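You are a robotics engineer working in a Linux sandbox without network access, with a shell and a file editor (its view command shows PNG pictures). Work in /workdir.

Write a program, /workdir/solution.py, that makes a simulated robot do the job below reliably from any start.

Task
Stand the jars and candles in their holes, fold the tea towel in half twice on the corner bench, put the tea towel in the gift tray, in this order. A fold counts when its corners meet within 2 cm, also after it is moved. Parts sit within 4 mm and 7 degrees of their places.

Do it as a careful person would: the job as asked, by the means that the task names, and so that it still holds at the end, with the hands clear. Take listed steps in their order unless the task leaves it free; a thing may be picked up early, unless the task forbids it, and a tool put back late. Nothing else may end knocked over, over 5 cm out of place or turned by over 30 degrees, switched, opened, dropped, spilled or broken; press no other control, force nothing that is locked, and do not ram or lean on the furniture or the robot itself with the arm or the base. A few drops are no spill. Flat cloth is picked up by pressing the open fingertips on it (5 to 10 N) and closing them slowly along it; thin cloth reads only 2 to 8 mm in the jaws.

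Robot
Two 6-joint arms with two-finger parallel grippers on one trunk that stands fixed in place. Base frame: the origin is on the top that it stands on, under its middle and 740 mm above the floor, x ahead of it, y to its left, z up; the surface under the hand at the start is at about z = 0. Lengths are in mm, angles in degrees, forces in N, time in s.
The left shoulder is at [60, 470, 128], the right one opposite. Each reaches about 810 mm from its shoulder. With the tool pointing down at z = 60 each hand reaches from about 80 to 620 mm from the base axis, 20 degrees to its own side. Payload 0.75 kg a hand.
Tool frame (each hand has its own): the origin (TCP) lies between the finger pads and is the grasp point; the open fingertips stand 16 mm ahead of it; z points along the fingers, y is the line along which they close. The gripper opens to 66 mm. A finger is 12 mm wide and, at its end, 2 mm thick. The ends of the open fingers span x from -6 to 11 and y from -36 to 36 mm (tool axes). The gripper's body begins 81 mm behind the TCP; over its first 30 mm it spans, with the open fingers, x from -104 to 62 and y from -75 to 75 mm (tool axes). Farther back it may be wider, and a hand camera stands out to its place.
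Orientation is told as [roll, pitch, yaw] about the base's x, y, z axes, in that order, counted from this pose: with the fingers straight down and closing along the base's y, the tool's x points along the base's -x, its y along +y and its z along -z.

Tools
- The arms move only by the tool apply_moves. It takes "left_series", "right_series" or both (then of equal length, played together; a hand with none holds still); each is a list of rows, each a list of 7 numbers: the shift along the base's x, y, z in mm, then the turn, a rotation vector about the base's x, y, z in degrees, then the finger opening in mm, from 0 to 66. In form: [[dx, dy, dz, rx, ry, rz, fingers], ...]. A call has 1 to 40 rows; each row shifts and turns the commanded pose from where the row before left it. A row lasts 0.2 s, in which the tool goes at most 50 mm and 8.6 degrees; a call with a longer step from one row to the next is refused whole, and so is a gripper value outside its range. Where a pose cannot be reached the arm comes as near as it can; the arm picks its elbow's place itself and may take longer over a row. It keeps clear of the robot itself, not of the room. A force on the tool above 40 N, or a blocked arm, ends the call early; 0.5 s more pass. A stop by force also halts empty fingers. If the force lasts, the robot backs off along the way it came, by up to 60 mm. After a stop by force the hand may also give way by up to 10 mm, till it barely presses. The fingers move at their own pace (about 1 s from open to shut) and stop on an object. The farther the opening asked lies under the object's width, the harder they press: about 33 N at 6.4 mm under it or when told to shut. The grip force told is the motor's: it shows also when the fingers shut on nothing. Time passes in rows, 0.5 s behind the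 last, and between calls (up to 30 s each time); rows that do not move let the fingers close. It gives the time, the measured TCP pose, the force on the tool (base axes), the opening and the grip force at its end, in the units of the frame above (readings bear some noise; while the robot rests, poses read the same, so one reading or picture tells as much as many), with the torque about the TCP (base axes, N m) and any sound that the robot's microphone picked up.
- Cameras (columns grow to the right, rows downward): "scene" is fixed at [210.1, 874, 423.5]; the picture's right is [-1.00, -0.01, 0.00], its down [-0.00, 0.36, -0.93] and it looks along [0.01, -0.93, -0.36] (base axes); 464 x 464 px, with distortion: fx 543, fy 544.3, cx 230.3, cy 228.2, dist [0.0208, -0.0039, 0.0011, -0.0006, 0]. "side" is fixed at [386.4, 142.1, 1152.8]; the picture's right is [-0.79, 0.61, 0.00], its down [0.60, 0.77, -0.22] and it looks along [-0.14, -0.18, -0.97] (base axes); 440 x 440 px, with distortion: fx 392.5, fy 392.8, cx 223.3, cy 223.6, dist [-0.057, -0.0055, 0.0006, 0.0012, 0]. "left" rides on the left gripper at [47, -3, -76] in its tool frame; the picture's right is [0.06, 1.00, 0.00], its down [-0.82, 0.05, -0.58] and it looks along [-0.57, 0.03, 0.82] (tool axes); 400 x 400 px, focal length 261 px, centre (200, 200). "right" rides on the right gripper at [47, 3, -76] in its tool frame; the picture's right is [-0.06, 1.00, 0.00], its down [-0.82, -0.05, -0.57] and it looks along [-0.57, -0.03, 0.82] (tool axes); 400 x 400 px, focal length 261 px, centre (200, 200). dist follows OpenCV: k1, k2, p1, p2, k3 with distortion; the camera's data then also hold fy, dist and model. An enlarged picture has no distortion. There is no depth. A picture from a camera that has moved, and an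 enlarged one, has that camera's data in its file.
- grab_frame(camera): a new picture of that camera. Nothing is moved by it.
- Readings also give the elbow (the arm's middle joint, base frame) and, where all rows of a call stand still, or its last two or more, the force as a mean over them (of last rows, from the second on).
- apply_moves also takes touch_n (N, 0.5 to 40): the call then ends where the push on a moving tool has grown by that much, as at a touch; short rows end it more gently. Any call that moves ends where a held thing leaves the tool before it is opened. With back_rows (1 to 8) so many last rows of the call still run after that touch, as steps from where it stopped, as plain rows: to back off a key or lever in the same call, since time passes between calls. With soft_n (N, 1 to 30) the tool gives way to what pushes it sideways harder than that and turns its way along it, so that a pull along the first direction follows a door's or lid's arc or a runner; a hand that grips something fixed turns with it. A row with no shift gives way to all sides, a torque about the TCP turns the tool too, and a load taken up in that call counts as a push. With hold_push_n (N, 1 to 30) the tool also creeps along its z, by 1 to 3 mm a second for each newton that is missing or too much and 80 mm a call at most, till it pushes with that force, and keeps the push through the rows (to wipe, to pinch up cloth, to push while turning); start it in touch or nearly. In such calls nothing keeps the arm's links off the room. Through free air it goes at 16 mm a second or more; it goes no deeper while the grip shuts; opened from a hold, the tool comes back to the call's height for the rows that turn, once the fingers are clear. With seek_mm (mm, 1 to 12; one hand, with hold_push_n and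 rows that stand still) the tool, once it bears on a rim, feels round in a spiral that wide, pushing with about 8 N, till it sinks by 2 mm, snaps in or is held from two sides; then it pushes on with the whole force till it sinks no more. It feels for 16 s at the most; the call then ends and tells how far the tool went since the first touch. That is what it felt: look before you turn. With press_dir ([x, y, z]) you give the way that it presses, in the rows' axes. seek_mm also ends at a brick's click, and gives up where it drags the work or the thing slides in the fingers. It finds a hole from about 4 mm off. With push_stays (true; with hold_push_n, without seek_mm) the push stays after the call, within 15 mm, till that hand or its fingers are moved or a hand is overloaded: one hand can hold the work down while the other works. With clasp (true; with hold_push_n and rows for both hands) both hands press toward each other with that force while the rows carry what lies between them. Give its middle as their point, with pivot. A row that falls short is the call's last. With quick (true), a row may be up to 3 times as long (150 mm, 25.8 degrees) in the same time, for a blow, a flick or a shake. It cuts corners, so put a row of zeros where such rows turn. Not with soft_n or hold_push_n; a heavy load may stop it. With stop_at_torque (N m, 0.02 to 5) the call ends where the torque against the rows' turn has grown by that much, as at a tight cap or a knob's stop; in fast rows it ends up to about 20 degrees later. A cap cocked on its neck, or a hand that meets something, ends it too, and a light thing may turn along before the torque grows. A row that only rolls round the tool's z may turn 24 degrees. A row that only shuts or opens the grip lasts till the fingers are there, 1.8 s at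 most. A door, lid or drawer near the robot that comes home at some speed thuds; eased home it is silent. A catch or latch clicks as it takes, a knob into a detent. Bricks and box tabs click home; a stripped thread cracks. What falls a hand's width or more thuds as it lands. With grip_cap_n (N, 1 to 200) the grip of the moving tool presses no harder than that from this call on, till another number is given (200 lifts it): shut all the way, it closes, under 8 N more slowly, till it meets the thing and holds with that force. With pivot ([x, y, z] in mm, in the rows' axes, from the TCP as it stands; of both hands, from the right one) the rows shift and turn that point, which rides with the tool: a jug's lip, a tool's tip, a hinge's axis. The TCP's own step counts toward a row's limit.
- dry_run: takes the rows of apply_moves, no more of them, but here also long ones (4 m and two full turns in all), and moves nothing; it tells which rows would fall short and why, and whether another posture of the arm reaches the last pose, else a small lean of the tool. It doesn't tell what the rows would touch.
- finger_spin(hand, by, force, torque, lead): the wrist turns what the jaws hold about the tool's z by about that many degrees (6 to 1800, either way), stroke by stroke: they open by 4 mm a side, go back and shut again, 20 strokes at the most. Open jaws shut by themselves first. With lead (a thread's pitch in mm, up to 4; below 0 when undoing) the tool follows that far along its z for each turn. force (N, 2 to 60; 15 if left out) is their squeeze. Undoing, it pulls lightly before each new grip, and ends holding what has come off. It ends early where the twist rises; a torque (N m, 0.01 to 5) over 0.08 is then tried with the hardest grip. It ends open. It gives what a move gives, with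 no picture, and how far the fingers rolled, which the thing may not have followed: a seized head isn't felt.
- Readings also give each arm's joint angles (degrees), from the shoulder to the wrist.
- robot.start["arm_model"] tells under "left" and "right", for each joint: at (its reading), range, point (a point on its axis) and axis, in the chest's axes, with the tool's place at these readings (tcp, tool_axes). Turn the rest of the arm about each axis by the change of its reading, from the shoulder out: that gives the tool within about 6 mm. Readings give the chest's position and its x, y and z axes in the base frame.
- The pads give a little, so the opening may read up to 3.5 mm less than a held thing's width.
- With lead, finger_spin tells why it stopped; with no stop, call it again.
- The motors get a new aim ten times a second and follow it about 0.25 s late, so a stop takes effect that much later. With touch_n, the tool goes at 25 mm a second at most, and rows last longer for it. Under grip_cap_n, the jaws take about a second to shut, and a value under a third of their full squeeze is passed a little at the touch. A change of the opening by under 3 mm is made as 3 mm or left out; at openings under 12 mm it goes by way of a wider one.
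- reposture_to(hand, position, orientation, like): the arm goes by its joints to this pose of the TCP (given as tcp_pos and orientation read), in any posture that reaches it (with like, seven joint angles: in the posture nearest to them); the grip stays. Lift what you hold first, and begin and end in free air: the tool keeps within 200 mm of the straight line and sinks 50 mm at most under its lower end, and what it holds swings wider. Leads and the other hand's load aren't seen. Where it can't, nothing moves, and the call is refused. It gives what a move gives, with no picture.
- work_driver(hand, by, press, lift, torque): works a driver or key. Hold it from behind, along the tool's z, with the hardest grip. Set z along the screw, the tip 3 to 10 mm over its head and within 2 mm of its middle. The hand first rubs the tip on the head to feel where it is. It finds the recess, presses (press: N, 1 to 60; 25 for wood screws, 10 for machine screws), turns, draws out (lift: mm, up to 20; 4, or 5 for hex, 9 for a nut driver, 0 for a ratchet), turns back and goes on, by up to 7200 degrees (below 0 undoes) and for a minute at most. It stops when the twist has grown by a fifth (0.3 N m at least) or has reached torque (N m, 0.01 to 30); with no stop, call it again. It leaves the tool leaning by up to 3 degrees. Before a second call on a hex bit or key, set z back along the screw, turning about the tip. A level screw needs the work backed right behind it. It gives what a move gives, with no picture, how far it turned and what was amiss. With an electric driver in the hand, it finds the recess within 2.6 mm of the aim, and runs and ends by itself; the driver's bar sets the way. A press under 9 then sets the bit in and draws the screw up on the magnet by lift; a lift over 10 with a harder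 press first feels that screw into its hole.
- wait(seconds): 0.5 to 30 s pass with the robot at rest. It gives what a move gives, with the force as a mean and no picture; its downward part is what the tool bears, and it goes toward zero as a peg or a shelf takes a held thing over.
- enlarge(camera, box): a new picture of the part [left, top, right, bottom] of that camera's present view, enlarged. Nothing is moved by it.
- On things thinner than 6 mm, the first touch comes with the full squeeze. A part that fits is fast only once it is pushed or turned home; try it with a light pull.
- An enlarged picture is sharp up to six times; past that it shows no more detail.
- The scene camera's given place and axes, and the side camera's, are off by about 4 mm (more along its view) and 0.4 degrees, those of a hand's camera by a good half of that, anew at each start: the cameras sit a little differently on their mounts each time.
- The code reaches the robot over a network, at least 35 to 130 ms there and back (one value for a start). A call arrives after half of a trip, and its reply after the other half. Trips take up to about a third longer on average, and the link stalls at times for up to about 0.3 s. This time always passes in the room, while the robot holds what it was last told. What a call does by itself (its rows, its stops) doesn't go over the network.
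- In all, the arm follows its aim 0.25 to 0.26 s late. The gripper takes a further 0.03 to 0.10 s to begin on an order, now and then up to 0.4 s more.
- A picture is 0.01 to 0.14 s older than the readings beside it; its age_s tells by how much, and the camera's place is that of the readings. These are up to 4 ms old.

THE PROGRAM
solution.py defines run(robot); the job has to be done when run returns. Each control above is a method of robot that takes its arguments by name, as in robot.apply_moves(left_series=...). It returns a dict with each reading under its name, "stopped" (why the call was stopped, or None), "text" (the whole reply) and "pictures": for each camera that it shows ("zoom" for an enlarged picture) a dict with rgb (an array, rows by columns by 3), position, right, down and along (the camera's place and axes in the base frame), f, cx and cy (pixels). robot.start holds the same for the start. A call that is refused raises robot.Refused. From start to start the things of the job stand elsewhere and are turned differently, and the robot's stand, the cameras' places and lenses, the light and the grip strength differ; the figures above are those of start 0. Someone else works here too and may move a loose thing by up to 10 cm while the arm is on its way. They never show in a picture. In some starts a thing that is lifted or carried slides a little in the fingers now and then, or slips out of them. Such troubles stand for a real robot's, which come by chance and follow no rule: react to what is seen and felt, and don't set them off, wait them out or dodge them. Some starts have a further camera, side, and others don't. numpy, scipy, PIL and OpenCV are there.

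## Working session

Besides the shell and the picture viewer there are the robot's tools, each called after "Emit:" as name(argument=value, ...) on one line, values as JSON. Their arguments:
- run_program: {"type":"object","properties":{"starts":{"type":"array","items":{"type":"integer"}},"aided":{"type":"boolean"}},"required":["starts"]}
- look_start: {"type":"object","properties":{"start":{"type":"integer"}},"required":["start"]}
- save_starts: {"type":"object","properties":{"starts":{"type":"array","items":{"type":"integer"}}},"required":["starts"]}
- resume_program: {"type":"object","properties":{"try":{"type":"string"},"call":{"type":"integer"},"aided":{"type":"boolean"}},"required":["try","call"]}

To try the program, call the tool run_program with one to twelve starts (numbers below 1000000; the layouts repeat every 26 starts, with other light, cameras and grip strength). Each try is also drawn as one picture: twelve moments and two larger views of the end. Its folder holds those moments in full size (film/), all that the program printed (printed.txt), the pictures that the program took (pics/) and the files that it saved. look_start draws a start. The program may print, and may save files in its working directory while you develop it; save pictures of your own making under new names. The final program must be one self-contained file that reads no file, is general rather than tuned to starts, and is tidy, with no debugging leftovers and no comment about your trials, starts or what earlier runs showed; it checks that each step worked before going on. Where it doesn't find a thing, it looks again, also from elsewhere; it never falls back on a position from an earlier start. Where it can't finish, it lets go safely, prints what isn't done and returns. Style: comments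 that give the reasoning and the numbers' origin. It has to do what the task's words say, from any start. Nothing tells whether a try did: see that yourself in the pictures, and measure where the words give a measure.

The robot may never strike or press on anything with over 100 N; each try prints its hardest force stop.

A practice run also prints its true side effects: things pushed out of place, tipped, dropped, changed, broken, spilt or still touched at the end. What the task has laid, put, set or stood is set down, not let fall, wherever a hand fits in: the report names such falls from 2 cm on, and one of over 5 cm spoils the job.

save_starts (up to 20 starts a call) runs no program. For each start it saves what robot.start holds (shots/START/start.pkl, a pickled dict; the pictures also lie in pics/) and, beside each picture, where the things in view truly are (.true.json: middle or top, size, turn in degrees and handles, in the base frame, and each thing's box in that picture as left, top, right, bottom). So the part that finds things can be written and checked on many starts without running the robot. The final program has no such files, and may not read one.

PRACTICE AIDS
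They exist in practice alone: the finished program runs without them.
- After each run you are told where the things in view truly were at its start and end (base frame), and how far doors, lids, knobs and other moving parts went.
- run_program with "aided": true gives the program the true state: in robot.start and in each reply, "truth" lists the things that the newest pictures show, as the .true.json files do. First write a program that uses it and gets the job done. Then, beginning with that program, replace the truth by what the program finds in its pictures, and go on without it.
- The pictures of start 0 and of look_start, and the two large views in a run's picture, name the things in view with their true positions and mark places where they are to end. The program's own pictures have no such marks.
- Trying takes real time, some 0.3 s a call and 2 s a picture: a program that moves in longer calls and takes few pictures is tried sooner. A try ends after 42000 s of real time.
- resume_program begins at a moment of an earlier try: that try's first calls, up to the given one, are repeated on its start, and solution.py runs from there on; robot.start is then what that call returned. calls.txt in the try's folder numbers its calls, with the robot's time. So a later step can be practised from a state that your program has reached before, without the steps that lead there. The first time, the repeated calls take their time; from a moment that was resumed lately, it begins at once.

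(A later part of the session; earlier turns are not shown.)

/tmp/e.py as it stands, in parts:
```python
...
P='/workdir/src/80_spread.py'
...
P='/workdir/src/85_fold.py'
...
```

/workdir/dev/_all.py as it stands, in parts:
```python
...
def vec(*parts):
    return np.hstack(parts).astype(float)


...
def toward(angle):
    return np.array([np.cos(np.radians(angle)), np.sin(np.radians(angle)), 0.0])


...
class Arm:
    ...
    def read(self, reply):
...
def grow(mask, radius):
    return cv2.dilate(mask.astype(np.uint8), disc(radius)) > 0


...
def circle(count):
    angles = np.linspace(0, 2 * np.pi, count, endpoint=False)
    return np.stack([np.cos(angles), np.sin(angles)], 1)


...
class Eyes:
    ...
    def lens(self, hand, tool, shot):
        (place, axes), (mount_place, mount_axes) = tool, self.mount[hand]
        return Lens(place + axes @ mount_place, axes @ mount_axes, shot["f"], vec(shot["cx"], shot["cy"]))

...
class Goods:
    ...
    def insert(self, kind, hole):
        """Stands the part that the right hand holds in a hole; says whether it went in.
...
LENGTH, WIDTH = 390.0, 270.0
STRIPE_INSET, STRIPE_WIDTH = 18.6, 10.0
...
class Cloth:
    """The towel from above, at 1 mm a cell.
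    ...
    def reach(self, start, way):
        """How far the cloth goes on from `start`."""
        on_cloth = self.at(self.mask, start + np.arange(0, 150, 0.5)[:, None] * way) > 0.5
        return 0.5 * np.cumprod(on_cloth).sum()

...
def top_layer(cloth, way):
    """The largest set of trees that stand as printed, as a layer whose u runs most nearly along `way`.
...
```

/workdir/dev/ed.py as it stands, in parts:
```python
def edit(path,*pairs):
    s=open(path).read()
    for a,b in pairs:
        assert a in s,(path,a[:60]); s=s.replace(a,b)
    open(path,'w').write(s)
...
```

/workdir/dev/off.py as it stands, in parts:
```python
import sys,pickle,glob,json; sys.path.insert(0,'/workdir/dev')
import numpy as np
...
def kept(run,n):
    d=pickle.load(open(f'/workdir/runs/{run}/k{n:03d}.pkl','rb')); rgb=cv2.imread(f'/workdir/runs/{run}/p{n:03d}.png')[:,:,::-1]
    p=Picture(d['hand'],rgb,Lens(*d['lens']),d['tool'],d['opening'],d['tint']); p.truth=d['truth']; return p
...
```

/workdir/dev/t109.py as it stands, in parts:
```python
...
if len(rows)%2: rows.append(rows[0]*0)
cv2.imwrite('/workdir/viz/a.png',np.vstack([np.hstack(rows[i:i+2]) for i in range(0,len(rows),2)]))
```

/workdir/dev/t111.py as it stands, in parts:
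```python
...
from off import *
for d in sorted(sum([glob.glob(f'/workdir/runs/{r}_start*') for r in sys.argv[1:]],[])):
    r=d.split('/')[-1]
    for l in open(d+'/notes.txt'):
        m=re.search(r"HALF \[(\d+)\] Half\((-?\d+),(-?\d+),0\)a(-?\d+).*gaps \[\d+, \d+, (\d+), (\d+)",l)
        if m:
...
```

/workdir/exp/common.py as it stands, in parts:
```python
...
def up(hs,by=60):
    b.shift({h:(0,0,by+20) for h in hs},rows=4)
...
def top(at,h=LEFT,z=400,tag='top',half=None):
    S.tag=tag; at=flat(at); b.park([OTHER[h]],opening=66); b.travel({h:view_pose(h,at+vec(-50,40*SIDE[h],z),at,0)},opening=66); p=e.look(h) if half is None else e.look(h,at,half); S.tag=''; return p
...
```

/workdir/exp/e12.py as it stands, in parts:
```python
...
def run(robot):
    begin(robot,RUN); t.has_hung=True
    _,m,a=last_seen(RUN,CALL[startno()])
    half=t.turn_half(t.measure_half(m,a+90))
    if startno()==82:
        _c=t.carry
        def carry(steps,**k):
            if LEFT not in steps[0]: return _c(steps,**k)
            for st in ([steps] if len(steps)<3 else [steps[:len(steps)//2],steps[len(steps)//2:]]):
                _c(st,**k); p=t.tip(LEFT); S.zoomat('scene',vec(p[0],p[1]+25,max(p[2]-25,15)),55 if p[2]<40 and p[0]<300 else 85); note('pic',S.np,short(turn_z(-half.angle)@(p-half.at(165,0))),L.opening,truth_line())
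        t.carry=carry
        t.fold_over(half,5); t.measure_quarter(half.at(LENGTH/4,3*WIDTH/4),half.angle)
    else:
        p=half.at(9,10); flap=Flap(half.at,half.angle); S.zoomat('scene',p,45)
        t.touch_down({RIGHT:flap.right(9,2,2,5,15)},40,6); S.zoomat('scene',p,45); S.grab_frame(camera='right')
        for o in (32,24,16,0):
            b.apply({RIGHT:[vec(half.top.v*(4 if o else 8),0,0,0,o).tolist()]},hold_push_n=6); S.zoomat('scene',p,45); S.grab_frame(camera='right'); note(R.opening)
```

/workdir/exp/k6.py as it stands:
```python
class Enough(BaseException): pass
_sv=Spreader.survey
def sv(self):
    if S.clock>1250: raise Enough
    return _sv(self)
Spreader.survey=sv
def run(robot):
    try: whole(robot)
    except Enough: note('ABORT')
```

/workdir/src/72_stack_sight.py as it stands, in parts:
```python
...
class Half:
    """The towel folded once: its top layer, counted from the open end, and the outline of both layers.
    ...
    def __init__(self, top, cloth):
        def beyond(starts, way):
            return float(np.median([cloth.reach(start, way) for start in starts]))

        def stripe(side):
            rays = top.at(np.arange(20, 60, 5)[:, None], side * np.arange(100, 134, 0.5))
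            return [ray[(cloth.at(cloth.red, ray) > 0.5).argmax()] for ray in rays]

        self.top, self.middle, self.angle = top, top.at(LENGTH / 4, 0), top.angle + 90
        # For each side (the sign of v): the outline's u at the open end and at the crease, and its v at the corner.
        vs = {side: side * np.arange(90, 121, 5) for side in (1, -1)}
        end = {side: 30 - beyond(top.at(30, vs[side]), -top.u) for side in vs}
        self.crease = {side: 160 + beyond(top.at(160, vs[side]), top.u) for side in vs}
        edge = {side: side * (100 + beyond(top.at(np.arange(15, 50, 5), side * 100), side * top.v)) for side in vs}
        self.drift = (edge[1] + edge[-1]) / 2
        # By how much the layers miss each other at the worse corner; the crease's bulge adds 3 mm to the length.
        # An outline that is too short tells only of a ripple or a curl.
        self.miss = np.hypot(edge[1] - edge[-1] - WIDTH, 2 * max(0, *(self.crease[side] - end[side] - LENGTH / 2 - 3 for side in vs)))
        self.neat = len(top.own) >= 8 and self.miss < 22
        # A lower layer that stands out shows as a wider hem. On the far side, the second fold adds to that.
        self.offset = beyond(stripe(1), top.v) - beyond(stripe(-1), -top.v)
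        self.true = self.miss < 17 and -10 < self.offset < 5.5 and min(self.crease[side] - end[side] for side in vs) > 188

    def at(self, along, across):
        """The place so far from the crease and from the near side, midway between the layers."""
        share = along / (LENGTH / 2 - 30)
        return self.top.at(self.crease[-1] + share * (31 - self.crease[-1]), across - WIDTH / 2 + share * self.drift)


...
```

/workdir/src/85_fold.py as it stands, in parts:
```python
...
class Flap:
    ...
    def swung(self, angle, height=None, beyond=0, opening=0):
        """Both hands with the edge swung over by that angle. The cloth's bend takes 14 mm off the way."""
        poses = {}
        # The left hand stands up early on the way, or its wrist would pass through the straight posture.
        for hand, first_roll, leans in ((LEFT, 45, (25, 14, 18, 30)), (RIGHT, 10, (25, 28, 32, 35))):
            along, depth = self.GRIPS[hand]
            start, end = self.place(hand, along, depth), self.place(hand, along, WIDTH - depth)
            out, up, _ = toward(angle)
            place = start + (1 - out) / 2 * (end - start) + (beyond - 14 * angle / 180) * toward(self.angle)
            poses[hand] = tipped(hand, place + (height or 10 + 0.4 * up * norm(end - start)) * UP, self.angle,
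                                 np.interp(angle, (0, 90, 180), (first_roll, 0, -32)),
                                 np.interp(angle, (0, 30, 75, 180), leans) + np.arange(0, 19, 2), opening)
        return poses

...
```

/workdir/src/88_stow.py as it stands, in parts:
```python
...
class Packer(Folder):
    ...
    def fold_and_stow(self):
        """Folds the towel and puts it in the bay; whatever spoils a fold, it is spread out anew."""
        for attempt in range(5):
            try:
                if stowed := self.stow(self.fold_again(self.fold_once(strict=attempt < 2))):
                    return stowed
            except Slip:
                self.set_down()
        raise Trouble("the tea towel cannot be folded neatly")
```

```bash
cd /workdir && cat src/70_cloth_sight*
```

```text
# ---------------------------------------------------------------- seeing the towel

# The towel and its print, measured in pictures: a stripe along each long edge, and six columns
# of three trees between them, which all point across the towel the same way.
LENGTH, WIDTH = 390.0, 270.0
STRIPE_INSET, STRIPE_WIDTH = 18.6, 10.0
TREE_COLUMNS, TREE_ROWS = 32.5 + 65.0 * np.arange(6), -68.5 + 66.0 * np.arange(3)
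HALF_TREE = np.array([[26, 0], [11, 8.7], [10.4, 4.4], [-1, 12.3], [-1.7, 6.9], [-13.8, 16], [-13.7, 3.3], [-19, 3.1]])
TREE = np.vstack([HALF_TREE, HALF_TREE[:0:-1] * [1, -1]])
TREE_AREA = 665.0


def border(mask):
    """The cells along the mask's longest outline, anticlockwise."""
    return max(cv2.findContours(mask.astype(np.uint8), cv2.RETR_EXTERNAL, cv2.CHAIN_APPROX_NONE)[0], key=len)[::-1, 0]


def smooth_mean(image, weight, sigma):
    """The weighted mean around each cell; worked out at an eighth of the size, for speed."""
    small = lambda full: blur(cv2.resize(full.astype(np.float32), None, fx=1 / 8, fy=1 / 8,
                                         interpolation=cv2.INTER_AREA), sigma / 8)
    overall = (image * weight).sum() / max(weight.sum(), 1)
    return cv2.resize((small(image * weight) + 1e-3 * overall) / (small(weight) + 1e-3), image.shape[::-1])


def cloth_colours(picture, plan, height):
    """Per cell: how white it is (0 on the bench, 1 on the towel), and whether it is red or green."""
    seen = plan.draw(picture.lens, shrink(picture.free, 2), height) > 0.99
    warmth, yellow, redness, light = (plan.draw(picture.lens, channel, height) for channel in (
        blur(picture.warmth, 0.6), picture.yellow, picture.redness, picture.light))
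    red = seen & (yellow < -0.45) & (redness > 0.4) & (light > 14)
    green = seen & (yellow > 0.25) & (redness < -0.22) & (warmth < 0) & (light > 14)
    pale = seen & (abs(yellow) < 0.15) & (abs(warmth) < 0.25) & (light > 45)
    # White and bench differ little, and by the light: both are measured here, in and around the
    # print, from which hardly any white lies farther than 40 mm.
    away = distance_to((red | green) & (blur(pale, 12) > 0.3))
    plain, white = pale & (away > 40) & (abs(warmth) < 0.09), pale & (away > 6) & (away < 12)
    blue = plan.draw(picture.lens, blur(picture.rgb[..., 2], 0.5), height)

    def toward_white(channel, bench, usual):
        above = channel - smooth_mean(channel, bench, 40)
        return above / (max(np.median(above[white]), usual / 2) if white.sum() > 300 else usual)

    cool = toward_white(-warmth, plain & (warmth > smooth_mean(warmth, plain, 40) - 0.04), 0.1)
    bright = toward_white(np.log(blue + 3), plain & (blue > 0.97 * smooth_mean(blue, plain, 40)), 0.3)
    # Shade warms the white, yet leaves it brighter than the bench; only folds are darker than that.
    # Where it is overexposed, it has no colour to go by.
    whiteness = np.maximum(cool, (cool + np.minimum(bright, 1)) / 2) * (pale & (away < 75))
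    whiteness[seen & (light > 245) & (blue > 205) & (away < 40)] = 1
    # Both inks are dark in blue, and their true edge lies halfway down to that.
    dark = seen & (blue < 0.62 * cv2.dilate(cv2.erode(blue, disc(1)), disc(7)))
    red, green = (shrink(ink, 2) | dark & grow(ink, 2) for ink in (red, green))
    return np.dstack([whiteness, red, green]), seen


class Cloth:
    """The towel from above, at 1 mm a cell.

    Each cell comes from the picture that shows it finest, or from the `favoured` hand's if that shows it."""

    plan = Plan((20, -620), (640, 480), 1.0)

    def __init__(self, pictures, height=2.0, favoured=None):
        colours, best = np.zeros(self.plan.shape + (3,), np.float32), np.zeros(self.plan.shape)
        for picture in pictures:
            if not hasattr(picture, "drawn"):
                offset = self.plan.points(height) - picture.lens.place
                drawn, seen = cloth_colours(picture, self.plan, height)
                picture.drawn = drawn, seen * picture.lens.focal * abs(offset[..., 2]) / (offset ** 2).sum(2)
            fineness = picture.drawn[1] * (100 if picture.hand == favoured else 1)
            colours[fineness > best] = picture.drawn[0][fineness > best]
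            best = np.maximum(best, fineness)
        self.pictures = pictures
        self.seen = best > 0
        self.whiteness, red, green = colours[..., 0], colours[..., 1] > 0, colours[..., 2] > 0
        white = grow(shrink(self.whiteness > 0.5, 1), 1)
        ink = (red | green) & grow(white, 20)
        whole = pieces(grow(shrink(shrink(grow(white | ink, 5), 5), 2), 2), 2000)
        whole = max(whole, key=lambda piece: min((piece & ink).sum(), (piece & white).sum()), default=white & False)
        self.mask = ndimage.binary_fill_holes(whole)
        self.red, self.ink = red & grow(self.mask, 2), ink & grow(self.mask, 2)

    def at(self, mask, points):
        return sample(mask.astype(np.float32), self.plan.cell(points))

    def distance(self, points):
        return sample(distance_to(self.mask), self.plan.cell(points), 200.0)

    @property
    def middle(self):
        return vec(self.plan.xy[self.mask].mean(0), 0)

    @property
    def rim(self):
        return raised(self.plan.place(border(self.mask)), 0)

    def farthest_from(self, place):
        rim = self.rim
        return rim[np.linalg.norm(rim - place, axis=1).argmax()]

    @property
    def span(self):
        end = self.farthest_from(self.middle)
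        return norm(self.farthest_from(end) - end)

    @property
    def whole(self):
        return self.mask.any() and not (grow(self.mask, 5) & ~self.seen).any()

    def shift_from(self, earlier, place, within=16):
        """How far the print around that place lies beside where an earlier view has it; None if it does not match.

        Unlike the finding of trees, this works on rippled cloth too."""
        def window(mask, half):
            return cv2.getRectSubPix(blur(mask, 1.0), (2 * half + 1,) * 2, tuple(self.plan.cell(place)))

        nearness = np.exp(-(np.mgrid[-100:101, -100:101] ** 2).sum(0) / 90 ** 2).astype(np.float32)
        weight, ink = nearness * window(shrink(self.seen, 3), 100), window(self.ink, 100)
        misfit, _, best, _ = cv2.minMaxLoc(cv2.matchTemplate(window(earlier.ink, 100 + within), ink, cv2.TM_SQDIFF, mask=weight))
        # A true match leaves a misfit of 0.1 to 0.4 of the print, a false one 0.85 or more.
        return vec(within - vec(best), 0) if misfit < 0.7 * ((weight * ink) ** 2).sum() else None

    def stripes(self):
        """The red that has smooth sides, as a tree has not, or is longer than a tree."""
        found = np.zeros_like(self.red)
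        for piece in pieces(self.red, 150):
            cells = np.argwhere(piece).astype(np.float32)
            _, sides, _ = cv2.minAreaRect(cells)
            thick = distance_to(~piece).max()
            if max(sides) > 58 or (max(sides) > 26 and thick < 8 and len(cells) > 1.45 * thick * max(sides)):
                found |= piece
        return found

    def trees(self):
        """Place and heading of each tree that shows whole and undistorted, so on flat cloth."""
        stencil = Plan((-45, -45), (45, 45), 0.5)
        shape = cv2.fillPoly(np.zeros(stencil.shape, np.float32), [stencil.cell(TREE).round().astype(np.int32)], 1)
        found = []
        for piece in pieces(self.ink, 0.7 * TREE_AREA):
            points = self.plan.xy[piece]
            if len(points) > 1.5 * TREE_AREA:
                continue
            middle = points.mean(0)
            inside = lambda angle: sample(shape, stencil.cell((points - middle) @ turn_z(angle)[:2, :2])).sum()
            angle = max(range(0, 360, 6), key=inside)
            angle = max(range(angle - 4, angle + 5), key=inside)
            if inside(angle) > 0.7 * (len(points) + TREE_AREA - inside(angle)):
                found.append((vec(middle, 0), angle))
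        return found

    def trace_stripe(self, start, way):
        """The stripe's middle line in steps of 5 mm, as far as it is even and nearly straight."""
        line, offsets, red = [start], np.arange(-12, 12.1, 0.5), self.red.astype(np.float32)
        while len(line) < LENGTH / 5:
            ahead, across = line[-1] + 5 * way, np.cross(UP, way)
            runs, _ = ndimage.label(sample(red, self.plan.cell(ahead + offsets[:, None] * across)) > 0.5)
            run = offsets[runs == runs[len(runs) // 2]]
            if not runs[len(runs) // 2] or abs(np.ptp(run) - STRIPE_WIDTH) > 3.5 or abs(run.mean()) > 2:
                break
            line.append(ahead + run.mean() * across)
            way = unit(2 * way + unit(line[-1] - line[max(len(line) - 4, 0)]))
        return np.array(line)

    def stripe_lines(self):
        """The middle lines of the even stretches of stripe."""
        red, lines = self.plan.xy[self.red], []
        seeds = self.plan.xy[self.stripes() & (abs(distance_to(~self.red) - STRIPE_WIDTH / 2) < 1.2)]
        while len(seeds):
            seed = seeds[len(seeds) // 2]
            near = red[np.linalg.norm(red - seed, axis=1) < 14]
            start, way = vec(near.mean(0), 0), vec(np.linalg.eigh(np.cov(near.T))[1][:, 1], 0)
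            line = np.vstack([self.trace_stripe(start, -way)[:0:-1], self.trace_stripe(start, way)])
            seeds = seeds[np.linalg.norm(seeds[:, None] - np.vstack([seed, line[:, :2]]), axis=2).min(1) > 8]
            if len(line) > 6:
                lines.append(line)
        return lines

    def reach(self, start, way):
        """How far the cloth goes on from `start`."""
        on_cloth = self.at(self.mask, start + np.arange(0, 150, 0.5)[:, None] * way) > 0.5
        return 0.5 * np.cumprod(on_cloth).sum()

    def corners(self):
        """The ends of those stripes that have their hem open beside them and run out at the outline."""
        found = []
        for whole, order, side in product(self.stripe_lines(), (1, -1), (1, -1)):
            line = whole[::order]
            ways = ndimage.uniform_filter1d(np.gradient(line, axis=0), 5, axis=0, mode="nearest") / 5
            cloth = lambda inward: self.at(self.mask, line + inward * side * np.cross(UP, ways)) > 0.5
            hem_open = np.convolve(cloth(-10) & cloth(24) & ~cloth(-26), np.ones(4), "valid") == 4
            if hem_open.any():
                first = hem_open.argmax()
                behind = [self.reach(line[first] + inward * side * np.cross(UP, ways[first]), -ways[first])
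                          for inward in (-10, 0, 20, 40)]
                square = behind[1] < 22 and abs(behind[0] - behind[1]) < 6
                start = behind[1] if square else max(behind)
                if start < 90:
                    found.append(Corner(line[first:], start, side, square))
        return found


class Corner:
    """A corner with its stripe, which lies open from `start` to `length` mm from the towel's end.

    `side` is 1 if the towel lies to the left of that stripe, else -1."""

    def __init__(self, line, start, side, square):
        self.line, self.start, self.side, self.square = line, start, side, square
        self.run = start + vec(0, np.cumsum(np.linalg.norm(np.diff(line, axis=0), axis=1)))
        self.length = self.run[-1]
        self.merit = min(self.length - start, 110) - 0.5 * start + 30 * square

    def on_line(self, u):
        return vec([np.interp(u, self.run, column) for column in self.line.T])

    def way(self, u=0.0):
        u = min(max(u, self.start + 15), self.length - 15)
        return unit(self.on_line(u + 15) - self.on_line(u - 15))

    def at(self, u, inward=0.0):
        way = self.way(u)
        return self.on_line(u) + min(u - self.start, 0) * way + inward * self.side * np.cross(UP, way)


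def open_corners(cloth):
    """The corners that either hand sees; raised cloth hides some of them from the other one."""
    found = [corner for hand in HANDS for corner in Cloth(cloth.pictures, favoured=hand).corners()]
    found.sort(key=lambda corner: -corner.merit)
    return [corner for i, corner in enumerate(found)
            if all(norm(corner.at(0) - better.at(0)) > 25 or corner.side != better.side for better in found[:i])]


class Layer:
    """A flat stretch of the towel in its own measures: u from one end, v from its middle line."""

    def __init__(self, own, places):
        self.own, self.places = own, places
        a, b = own - own.mean(0), (places - places.mean(0))[:, :2]
        self.angle = heading(((a * b).sum(), (a[:, 0] * b[:, 1] - a[:, 1] * b[:, 0]).sum()))
        self.u, self.v = toward(self.angle), toward(self.angle + 90)
        # The weave shears by a few degrees; that is allowed for as far as the trees tell of it.
        rigid = np.array([self.u, self.v])
        self.weave = rigid + np.linalg.solve(a.T @ a + 2000 * np.eye(2), a.T @ (raised(b, 0) - a @ rigid))
        self.origin = places.mean(0) - own.mean(0) @ self.weave
        self.misfit = places - self.origin - own @ self.weave
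        self.shear = wrap(heading(self.weave[0]) - heading(self.weave[1]) + 90)

    def counted_from(self, u):
        return Layer(self.own - [u, 0], self.places)

    def face_up(self, cloth):
        """The trees are red and green by turns; on the face, they point to the left as seen from the end with red corners."""
        turns = np.round(self.own[:, 0] / np.diff(TREE_COLUMNS)[0] - 0.5) + (abs(self.own[:, 1]) < 30)
        red_corners = ((cloth.at(cloth.red, self.places) - 0.5) * (-1) ** turns).sum() > 0
        return red_corners == (self.own[0, 1] in TREE_ROWS)

    def shift_at(self, place, trees, within):
        """How far the layer has moved at that place, by these trees as seen anew; None if none is near one of its own."""
        pairs = [(old, new - old, wrap(2 * (angle - heading(self.weave[1]))) / 2)
                 for new, angle in trees for old in self.places if norm(new - old) < within]
        if not pairs:
            return None
        olds, shifts, turns = map(np.array, zip(*pairs))
        weights = (np.linalg.norm(olds - place, axis=1) + 30) ** -3
        weights /= weights.sum()
        levers = olds - weights @ olds
        # A tree's heading tells as much about a turn as its place does on a lever of 25 mm.
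        turned = weights @ (np.cross(levers, shifts)[:, 2] + 25 ** 2 * np.radians(turns)) / (weights @ (levers ** 2).sum(1) + 25 ** 2)
        return weights @ shifts + turned * np.cross(UP, place - weights @ olds)

    def at(self, u, v):
        """Where that point of the cloth lies, going mostly by the trees nearest to it."""
        own = np.stack(np.broadcast_arrays(u, v), -1)
        weights = (((own[..., None, :] - self.own) ** 2).sum(-1) + 30 ** 2) ** -2.0
        return self.origin + own @ self.weave + weights @ self.misfit / weights.sum(-1)[..., None]


def top_layer(cloth, way):
    """The largest set of trees that stand as printed, as a layer whose u runs most nearly along `way`.

    Its first column is taken for the towel's first."""
    trees = cloth.trees()
    places = np.array([place for place, _ in trees])
    pitch = vec(np.diff(TREE_COLUMNS)[0], np.diff(TREE_ROWS)[0])
    best = []
    for first, (_, angle) in enumerate(trees):
        alike = np.array([abs(wrap(other - angle)) < 15 for _, other in trees])
        grid, across = {first: np.zeros(2)}, angle
        # Grown from tree to neighbouring tree, so that a slight bend does not add up.
        for _ in range(6):
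            for known, new in product(list(grid), np.flatnonzero(alike)):
                step = (places[new] - places[known]) @ np.array([toward(across - 90), toward(across)]).T
                cells = np.round(step / pitch)
                if new not in grid and abs(cells).max() == 1 and norm(step - cells * pitch) < 6 + 2 * (len(grid) < 2):
                    grid[new] = grid[known] + cells
            if len(grid) > 1:
                across = Layer(np.array(list(grid.values())) * pitch, places[list(grid)]).angle + 90
        best = max(best, list(grid.items()), key=len)
    if len(best) < 2:
        return None
    cells, places = np.array([cell for _, cell in best]), places[[index for index, _ in best]]
    cells -= cells.min(0)
    if cells[:, 1].max() > 2:
        return None

    def stripes_shown(layer):
        return sum(cloth.at(cloth.red, layer.at(np.arange(10, 180, 5), side * (WIDTH / 2 - STRIPE_INSET))).mean()
                   for side in (1, -1))

    sign = np.sign(Layer(cells * pitch, places).u @ way)
    us = TREE_COLUMNS[0] + (sign * cells[:, 0] - (sign * cells[:, 0]).min()) * pitch[0]
    return max((Layer(np.c_[us, sign * TREE_ROWS[cells[:, 1].astype(int) + row]], places)
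                for row in range(3 - int(cells[:, 1].max()))), key=stripes_shown)
```

```bash
cd /workdir && cat > dev/t112.py <<'EOF'
import sys,re,os; sys.path.insert(0,'/workdir/dev')
from off import *
tiles=[]
for d in sorted(sum([glob.glob(f'/workdir/runs/{r}_start*') for r in sys.argv[1:]],[])):
    r=d.split('/')[-1]
    L=open(d+'/notes.txt').read().split('\n')
    for i,l in enumerate(L):
        m=re.search(r"HALF \[(\d+)\] Half\((-?\d+),(-?\d+),0\)a(-?\d+).*gaps \[\d+, \d+, (\d+), (\d+)",l)
        if m and int(m.group(4))<-50:
            p=kept(r,int(m.group(1))); cloth=Cloth([p],4.0); top=top_layer(cloth,toward(float(m.group(4)))); h=Half(top,cloth)
            nxt=[x for x in L[i+1:i+6] if 'SLIP' in x or 'fold_over' in x or 'HALF' in x]
            res='slip' if nxt and 'SLIP' in nxt[0] else 'ok' if nxt and 'fold_over' in nxt[0] else '-'
            edge=[round(40-cloth.reach(h.at(a,40),-top.v)) for a in (4,9,14,20,30,45)]
            cr=[round(30-cloth.reach(h.at(30,c),top.u)) for c in (5,10,15,20,30,45,70)]
            print(r,m.group(1),res,'c%d'%h.crease[-1],edge,cr)
            g=np.mgrid[-15:65:0.4,-15:65:0.4]; P=h.at(0,0)+g[0][...,None]*(-top.u)+g[1][...,None]*top.v; P[...,2]=4
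            px=p.lens.pixel(P) if hasattr(p.lens,'pixel') else None
            im=cv2.remap(np.ascontiguousarray(p.rgb[:,:,::-1]).astype(np.uint8),px[...,0].astype(np.float32),px[...,1].astype(np.float32),cv2.INTER_LINEAR)
            im=cv2.convertScaleAbs(im,alpha=235/np.percentile(im,97))
            for a,c in ((9,2),(9,22)): cv2.circle(im,(int((c+15)/.4),int((a+15)/.4)),3,(0,255,255),-1)
            cv2.putText(im,r.replace('_start','/')+' '+res,(2,12),0,0.45,(255,0,0),1); tiles.append(im)
while len(tiles)%7: tiles.append(tiles[0]*0)
cv2.imwrite('/workdir/viz/a.png',np.vstack([np.hstack(tiles[i:i+7]) for i in range(0,len(tiles),7)]))
EOF
grep -n "def " src/30_picture.py | head -20; python3 dev/t112.py 146 148 150 151 2>&1 | tail -40
```

```text
5:def blur(image, sigma):
9:def sample(image, pixels, outside=0.0):
16:def disc(radius):
20:def grow(mask, radius):
24:def shrink(mask, radius):
28:def pieces(mask, least):
34:def distance_to(mask):
41:    def __init__(self, place, axes, focal, centre):
44:    def moved(self, change):
48:    def pixels(self, points):
53:    def rays(self, pixels):
57:    def on_level(self, pixels, height):
66:    def __init__(self, low, high, step):
71:    def points(self, height):
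74:    def draw(self, lens, image, height):
79:    def cell(self, points):
82:    def place(self, cells):
102:    def __init__(self, hand, rgb, lens, tool, opening, tint=None):
113:    def fingers(self, opening):
122:    def bench_tint(self, ratios):
146_start52 99 slip c195 [0, 0, -1, -2, -3, -5] [-2, -2, -3, -2, 0, 2, -1]
Traceback (most recent call last):
  File "/workdir/dev/t112.py", line 18, in <module>
    im=cv2.remap(np.ascontiguousarray(p.rgb[:,:,::-1]).astype(np.uint8),px[...,0].astype(np.float32),px[...,1].astype(np.float32),cv2.INTER_LINEAR)
                                                                        ~~^^^^^^^
TypeError: 'NoneType' object is not subscriptable
```

```bash
cd /workdir && sed -i "s/px=p.lens.pixel(P) if hasattr(p.lens,'pixel') else None/px=p.lens.pixels(P)/" dev/t112.py && python3 dev/t112.py 146 148 150 151 2>&1 | tail -40
```

```text
146_start52 102 ok c194 [8, 7, 6, 5, 2, -2] [14, 1, 0, 0, 0, 2, -4]
146_start61 124 slip c200 [5, 4, 3, 2, 0, -2] [-2, -2, -2, -3, -2, 3, 2]
146_start61 127 - c194 [-2, -2, -3, -3, -3, -4] [1, 0, 0, -1, 0, 0, 0]
146_start61 128 ok c194 [-2, -2, -2, -2, -4, -5] [0, 0, -1, -1, 0, 0, 0]
146_start62 109 - c193 [-2, -2, -2, -4, -4, -6] [-2, -2, -4, -2, 0, 2, 0]
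146_start62 110 - c191 [-5, -4, -5, -4, -6, -7] [0, -1, -2, 0, 1, 1, -2]
146_start62 111 ok c195 [-2, -3, -3, -4, -4, -6] [-2, -2, -4, -2, 0, 2, 2]
146_start72 157 - c197 [-2, -2, -2, -2, -2, -5] [-3, -2, -3, -2, 0, 0, 0]
146_start72 158 ok c197 [-4, -4, -4, -4, -4, -6] [-1, -1, -2, -2, 0, 0, 1]
146_start73 112 slip c194 [-1, -1, -1, -1, -2, -4] [0, 0, -1, -2, 0, 0, 0]
146_start73 115 slip c192 [6, 6, 4, 3, 2, 0] [4, 2, 0, 0, 0, 2, -4]
146_start73 118 ok c194 [-3, -3, -3, -4, -3, -2] [2, 0, 0, 0, 0, 0, 0]
146_start74 123 ok c198 [-2, -2, -2, -2, -2, -4] [-1, -1, -2, -3, 0, 0, 0]
146_start75 130 ok c197 [-1, -1, -1, -1, -2, -4] [-2, -2, -3, -3, 0, -1, 0]
146_start77 130 - c197 [-4, -4, -4, -4, -4, -5] [-2, -2, -2, -2, 0, 0, -1]
146_start77 131 - c196 [-6, -6, -5, -5, -5, -5] [0, -2, -2, -1, 0, 0, -1]
146_start77 132 ok c196 [-4, -4, -4, -4, -4, -5] [-1, -2, -4, -2, -1, 0, 1]
148_start79 113 - c197 [-2, -4, -4, -4, -3, -5] [-1, -1, -2, -2, 0, 0, 2]
148_start79 114 ok c196 [-4, -3, -4, -4, -4, -4] [0, -2, -2, -2, 0, 0, 1]
148_start80 165 - c197 [-2, -2, -3, -3, -3, -4] [-1, 0, -2, -2, 0, 0, 0]
148_start80 166 - c191 [-4, -4, -4, -4, -4, -6] [2, 2, 2, 2, 2, -2, -4]
148_start80 167 ok c192 [-4, -4, -4, -4, -4, -6] [2, 2, 0, 1, 0, -1, -2]
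148_start81 145 slip c194 [6, 4, 3, 2, 1, -1] [9, 0, -3, -4, 2, 0, -1]
148_start81 148 - c179 [29, 26, 24, 21, 14, 6] [30, 30, 30, 22, 4, -12, -10]
148_start82 113 ok c197 [-2, -2, -3, -2, -2, -2] [-1, -1, -3, -2, 0, -1, 0]
148_start83 117 - c194 [0, -2, -2, -2, -2, -6] [0, 0, 0, 0, 0, -2, 0]
148_start83 118 ok c194 [-2, -2, -3, -3, -4, -6] [2, 1, 0, 1, 0, -2, 0]
148_start84 128 slip c198 [2, 2, 2, 1, 0, -2] [-2, -2, -2, -3, -2, 2, 2]
148_start84 131 ok c194 [-3, -3, -2, -3, -4, -6] [0, 0, 0, 0, 0, 0, 0]
148_start85 102 - c196 [-2, -2, -3, -3, -4, -6] [0, 0, -1, -1, 0, 0, 0]
148_start85 103 - c194 [-4, -4, -5, -4, -5, -6] [2, 1, 0, 0, 0, 0, 0]
148_start85 104 ok c194 [-4, -4, -4, -4, -4, -7] [0, 0, 0, 0, 0, 0, 0]
148_start86 101 - c198 [1, 0, 0, 0, -2, -2] [-4, -4, -3, -4, 0, 4, 5]
148_start86 102 ok c199 [-1, -2, -2, -2, -2, -3] [-2, -2, -3, -3, -1, 2, 4]
150_start82 2 ok c196 [-4, -4, -4, -4, -4, -4] [0, 0, -2, -1, 0, 0, 0]
151_start81 2 slip c192 [8, 5, 2, 0, -1, -2] [10, 3, 0, 0, 2, 0, -2]
151_start81 5 slip c187 [20, 14, 8, 4, 4, 2] [19, 12, 10, 6, 2, -4, -4]
151_start81 8 slip c186 [25, 20, 15, 12, 11, 8] [30, 30, 14, 10, 2, -4, -4]
151_start81 11 slip c185 [26, 21, 18, 16, 14, 11] [30, 30, 28, 11, 2, -6, -4]
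151_start81 14 - c182 [26, 22, 20, 18, 16, 12] [30, 30, 30, 12, 2, -7, -6]
```

View /workdir/viz/a.png

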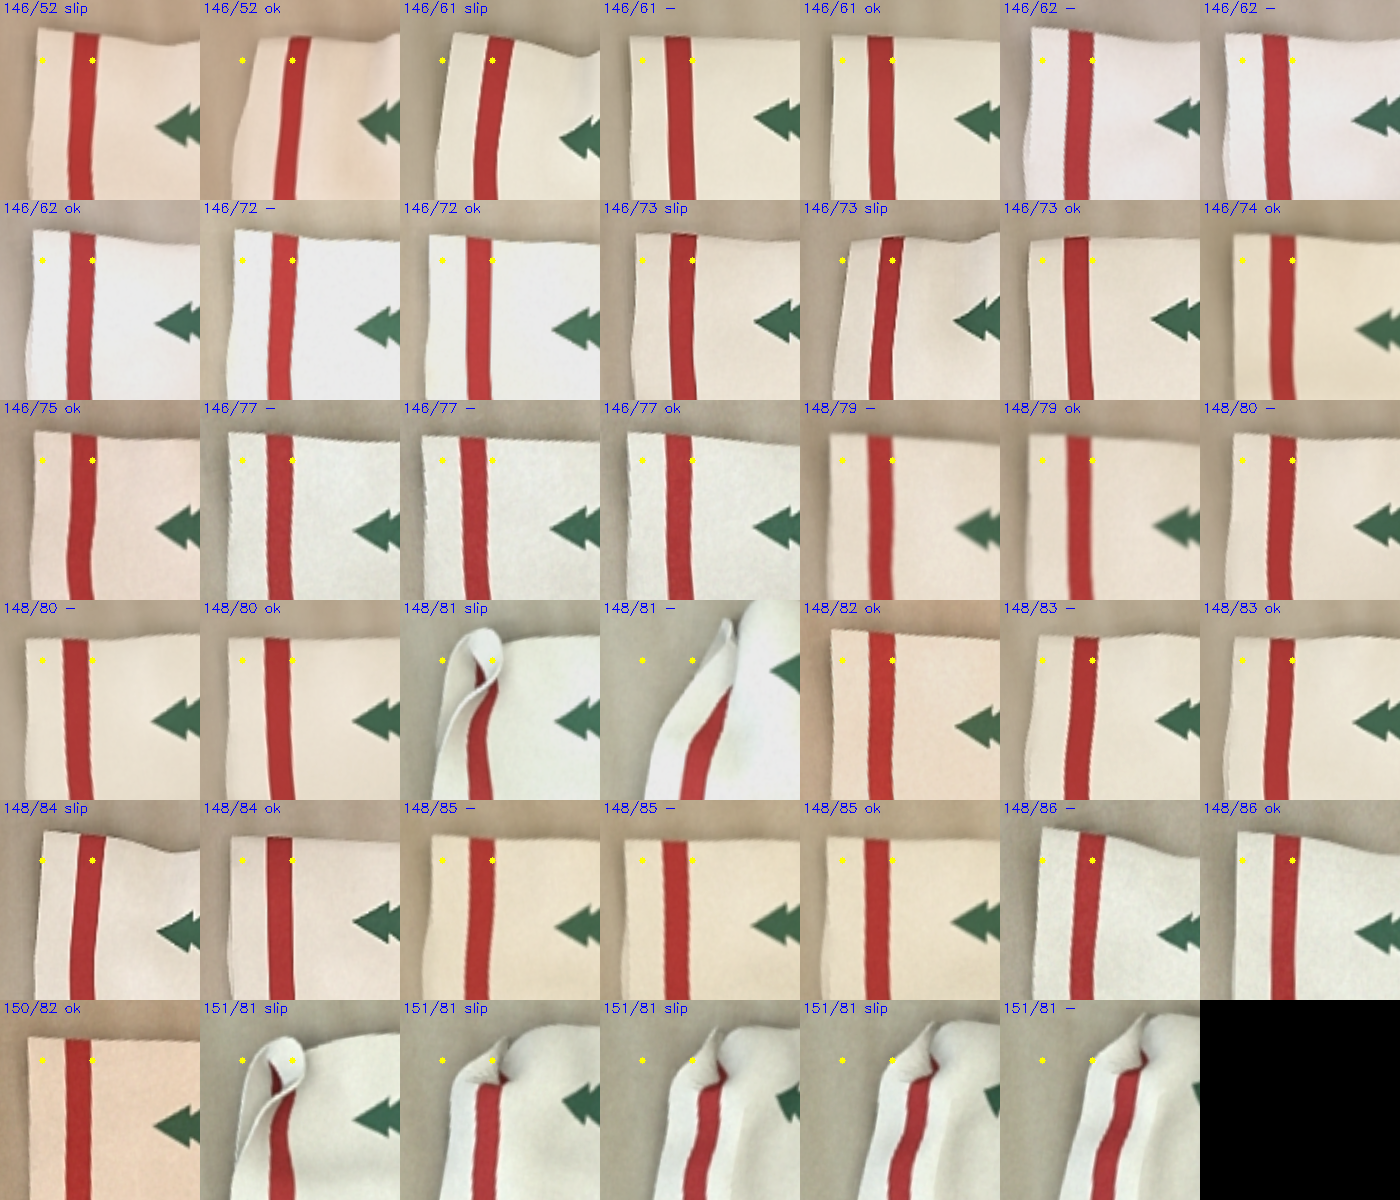

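```bash
cd /workdir && cat > dev/t113.py <<'EOF'
import sys,re,os; sys.path.insert(0,'/workdir/dev')
from off import *
for d in sorted(sum([glob.glob(f'/workdir/runs/{r}_start*') for r in sys.argv[1:]],[])):
    r=d.split('/')[-1]
    L=open(d+'/notes.txt').read().split('\n')
    for i,l in enumerate(L):
        m=re.search(r"HALF \[(\d+)\] Half\((-?\d+),(-?\d+),0\)a(-?\d+).*gaps \[(\d+), (\d+), (\d+), (\d+)",l)
        if m and int(m.group(4))>-50:
            p=kept(r,int(m.group(1))); cloth=Cloth([p],4.0); top=top_layer(cloth,toward(float(m.group(4)))); h=Half(top,cloth)
            red=grow(cloth.red,3)
            print(r,m.group(1),'true',int(h.true),'miss %d off %.1f'%(h.miss,h.offset),'c',h.crease[1],h.crease[-1],'gaps',m.group(5),m.group(6),[round(float(cloth.at(red,top.at(np.arange(160,190,2),s*(135-STRIPE_INSET))).mean()),2) for s in (1,-1)])
EOF
python3 dev/t113.py 146 148 151 2>&1 | tail -40
```

```text
146_start52 98 true 1 miss 7 off -3.0 c 198.5 197.5 gaps 3 4 [1.0, 1.0]
146_start61 123 true 1 miss 6 off 1.0 c 198.5 198.0 gaps 6 2 [1.0, 1.0]
146_start62 108 true 1 miss 11 off -6.5 c 196.5 198.0 gaps 7 6 [1.0, 1.0]
146_start72 115 true 0 miss 1 off -18.8 c 198.5 195.5 gaps 10 5 [1.0, 1.0]
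146_start72 156 true 1 miss 11 off -5.0 c 198.5 197.5 gaps 7 5 [1.0, 1.0]
146_start73 111 true 1 miss 5 off -2.0 c 196.0 196.0 gaps 4 4 [1.0, 1.0]
146_start74 103 true 0 miss 14 off 7.0 c 198.5 197.5 gaps 17 11 [1.0, 1.0]
146_start74 122 true 1 miss 6 off -1.0 c 198.5 198.5 gaps 3 3 [1.0, 1.0]
146_start75 129 true 1 miss 7 off -2.0 c 199.0 196.0 gaps 11 3 [1.0, 1.0]
146_start77 129 true 1 miss 13 off -5.2 c 198.0 197.0 gaps 4 8 [1.0, 1.0]
148_start79 112 true 1 miss 11 off -3.5 c 199.0 197.5 gaps 5 6 [1.0, 1.0]
148_start80 145 true 0 miss 17 off 10.8 c 198.0 197.0 gaps 24 12 [1.0, 1.0]
148_start80 164 true 1 miss 9 off -3.0 c 200.0 198.0 gaps 7 4 [1.0, 1.0]
148_start81 144 true 1 miss 10 off 3.0 c 198.0 189.5 gaps 9 7 [1.0, 0.67]
148_start82 112 true 1 miss 7 off -3.0 c 198.5 197.0 gaps 4 6 [1.0, 1.0]
148_start83 116 true 1 miss 10 off -3.5 c 199.0 195.5 gaps 4 3 [1.0, 1.0]
148_start84 127 true 1 miss 7 off -1.0 c 200.0 196.5 gaps 8 4 [1.0, 1.0]
148_start85 101 true 1 miss 8 off -2.5 c 198.0 196.5 gaps 4 4 [1.0, 1.0]
148_start86 100 true 1 miss 8 off -4.0 c 198.5 196.0 gaps 9 2 [1.0, 1.0]
151_start81 1 true 1 miss 11 off 3.5 c 198.0 190.0 gaps 9 7 [1.0, 0.67]
```

```bash
cd /workdir && python3 - <<'EOF'
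import sys; sys.path.insert(0,'dev')
from ed import *
edit('src/72_stack_sight.py',
("""        self.true = self.miss < 17 and -10 < self.offset < 5.5 and min(self.crease[side] - end[side] for side in vs) > 188
""","""        # A curled corner of the crease hides its stripe, and cannot be swept up.
        stripes = top.at(np.arange(160, 190, 2)[:, None], vec(1, -1) * (WIDTH / 2 - STRIPE_INSET))
        self.true = self.miss < 17 and -10 < self.offset < 5.5 and cloth.at(grow(cloth.red, 3), stripes).mean() > 0.94
"""))
edit('src/85_fold.py',("bend takes 14 mm off the way","bend takes 10 mm off the way"),("beyond - 14 * angle / 180","beyond - 10 * angle / 180"))
edit('src/88_stow.py',("for attempt in range(5):","for attempt in range(6):"),("strict=attempt < 2","strict=attempt < 3"))
EOF
python3 dev/t113.py 148 151 2>&1 | cut -c1-40; sed -i 's/S.clock>1250/S.clock>1500/' exp/k6.py; python3 dev/build.py exp/base.py exp/k6.py; cat dev/brief.py | head -30
```

```text
148_start79 112 true 1 miss 11 off -3.5 
148_start80 145 true 0 miss 17 off 10.8 
148_start80 164 true 1 miss 9 off -3.0 c
148_start81 144 true 0 miss 10 off 3.0 c
148_start82 112 true 1 miss 7 off -3.0 c
148_start83 116 true 1 miss 10 off -3.5 
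148_start84 127 true 1 miss 7 off -1.0 c
148_start85 101 true 1 miss 8 off -2.5 c
148_start86 100 true 1 miss 8 off -4.0 c
151_start81 1 true 0 miss 11 off 3.5 c 1
# brief.py RUN [starts]: one line per start: the steps and the true gaps
import sys,glob,re
run=sys.argv[1]
for d in sorted(glob.glob(f'/workdir/runs/{run}_start*'),key=lambda d:int(d.split('start')[-1])):
    s=d.split('start')[-1]
    if sys.argv[2:] and s not in sys.argv[2:]: continue
    out=[]
    for l in open(d+'/notes.txt'):
        m=re.match(r'#(\d+) t(\d+) (\S+)(.*)',l)
        if not m:
            if 'CRASH' in l: out.append('CRASH')
            continue
        n,t,w,r=m.groups(); g=re.search(r'gaps \[(.*)\]',r); g=g and [int(v) for v in g.group(1).split(',')]
        if w=='HALF': mm=re.search(r'miss(\d+)',r); out.append(f"H#{n}({'%d,%d'%tuple(g[:2]) if g else '?'}|m{mm and mm.group(1)})")
        elif w=='QUARTER': mm=re.search(r"', (-?\d+), (\d+), (\d+), ([\d.]+)",r); out.append(f"Q#{n}({max(g) if g else '?'}|{mm and mm.group(2)}x{mm and mm.group(3)})")
        elif w in('hang_out','pull_apart','widen','shake_out','open_ear'): out.append(w[:4]+('' if '-> True' in r else '-'))
        elif w=='stretch': out.append('str'+re.search(r'} (\d+)',r).group(1))
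        elif w=='FLAT': out.append('F%s#%s(%s)'%('v' if 'down' in r else '',n,','.join(re.findall(r'\ds(-?[\d.]+)',r))))
        elif w=='STOP' and 'tool change' in r: pass
        elif w in('SLIP','TROUBLE','STOP','REACH'): out.append(f'{w}#{n}'+r[:60].rstrip())
        elif w=='PARTS': out.append(f'|#{n}')
        elif w in('stand_up','set_down'): out.append(w)
        elif w=='END': out.append(f'END t{t}')
    print(s+':',' '.join(out))
```

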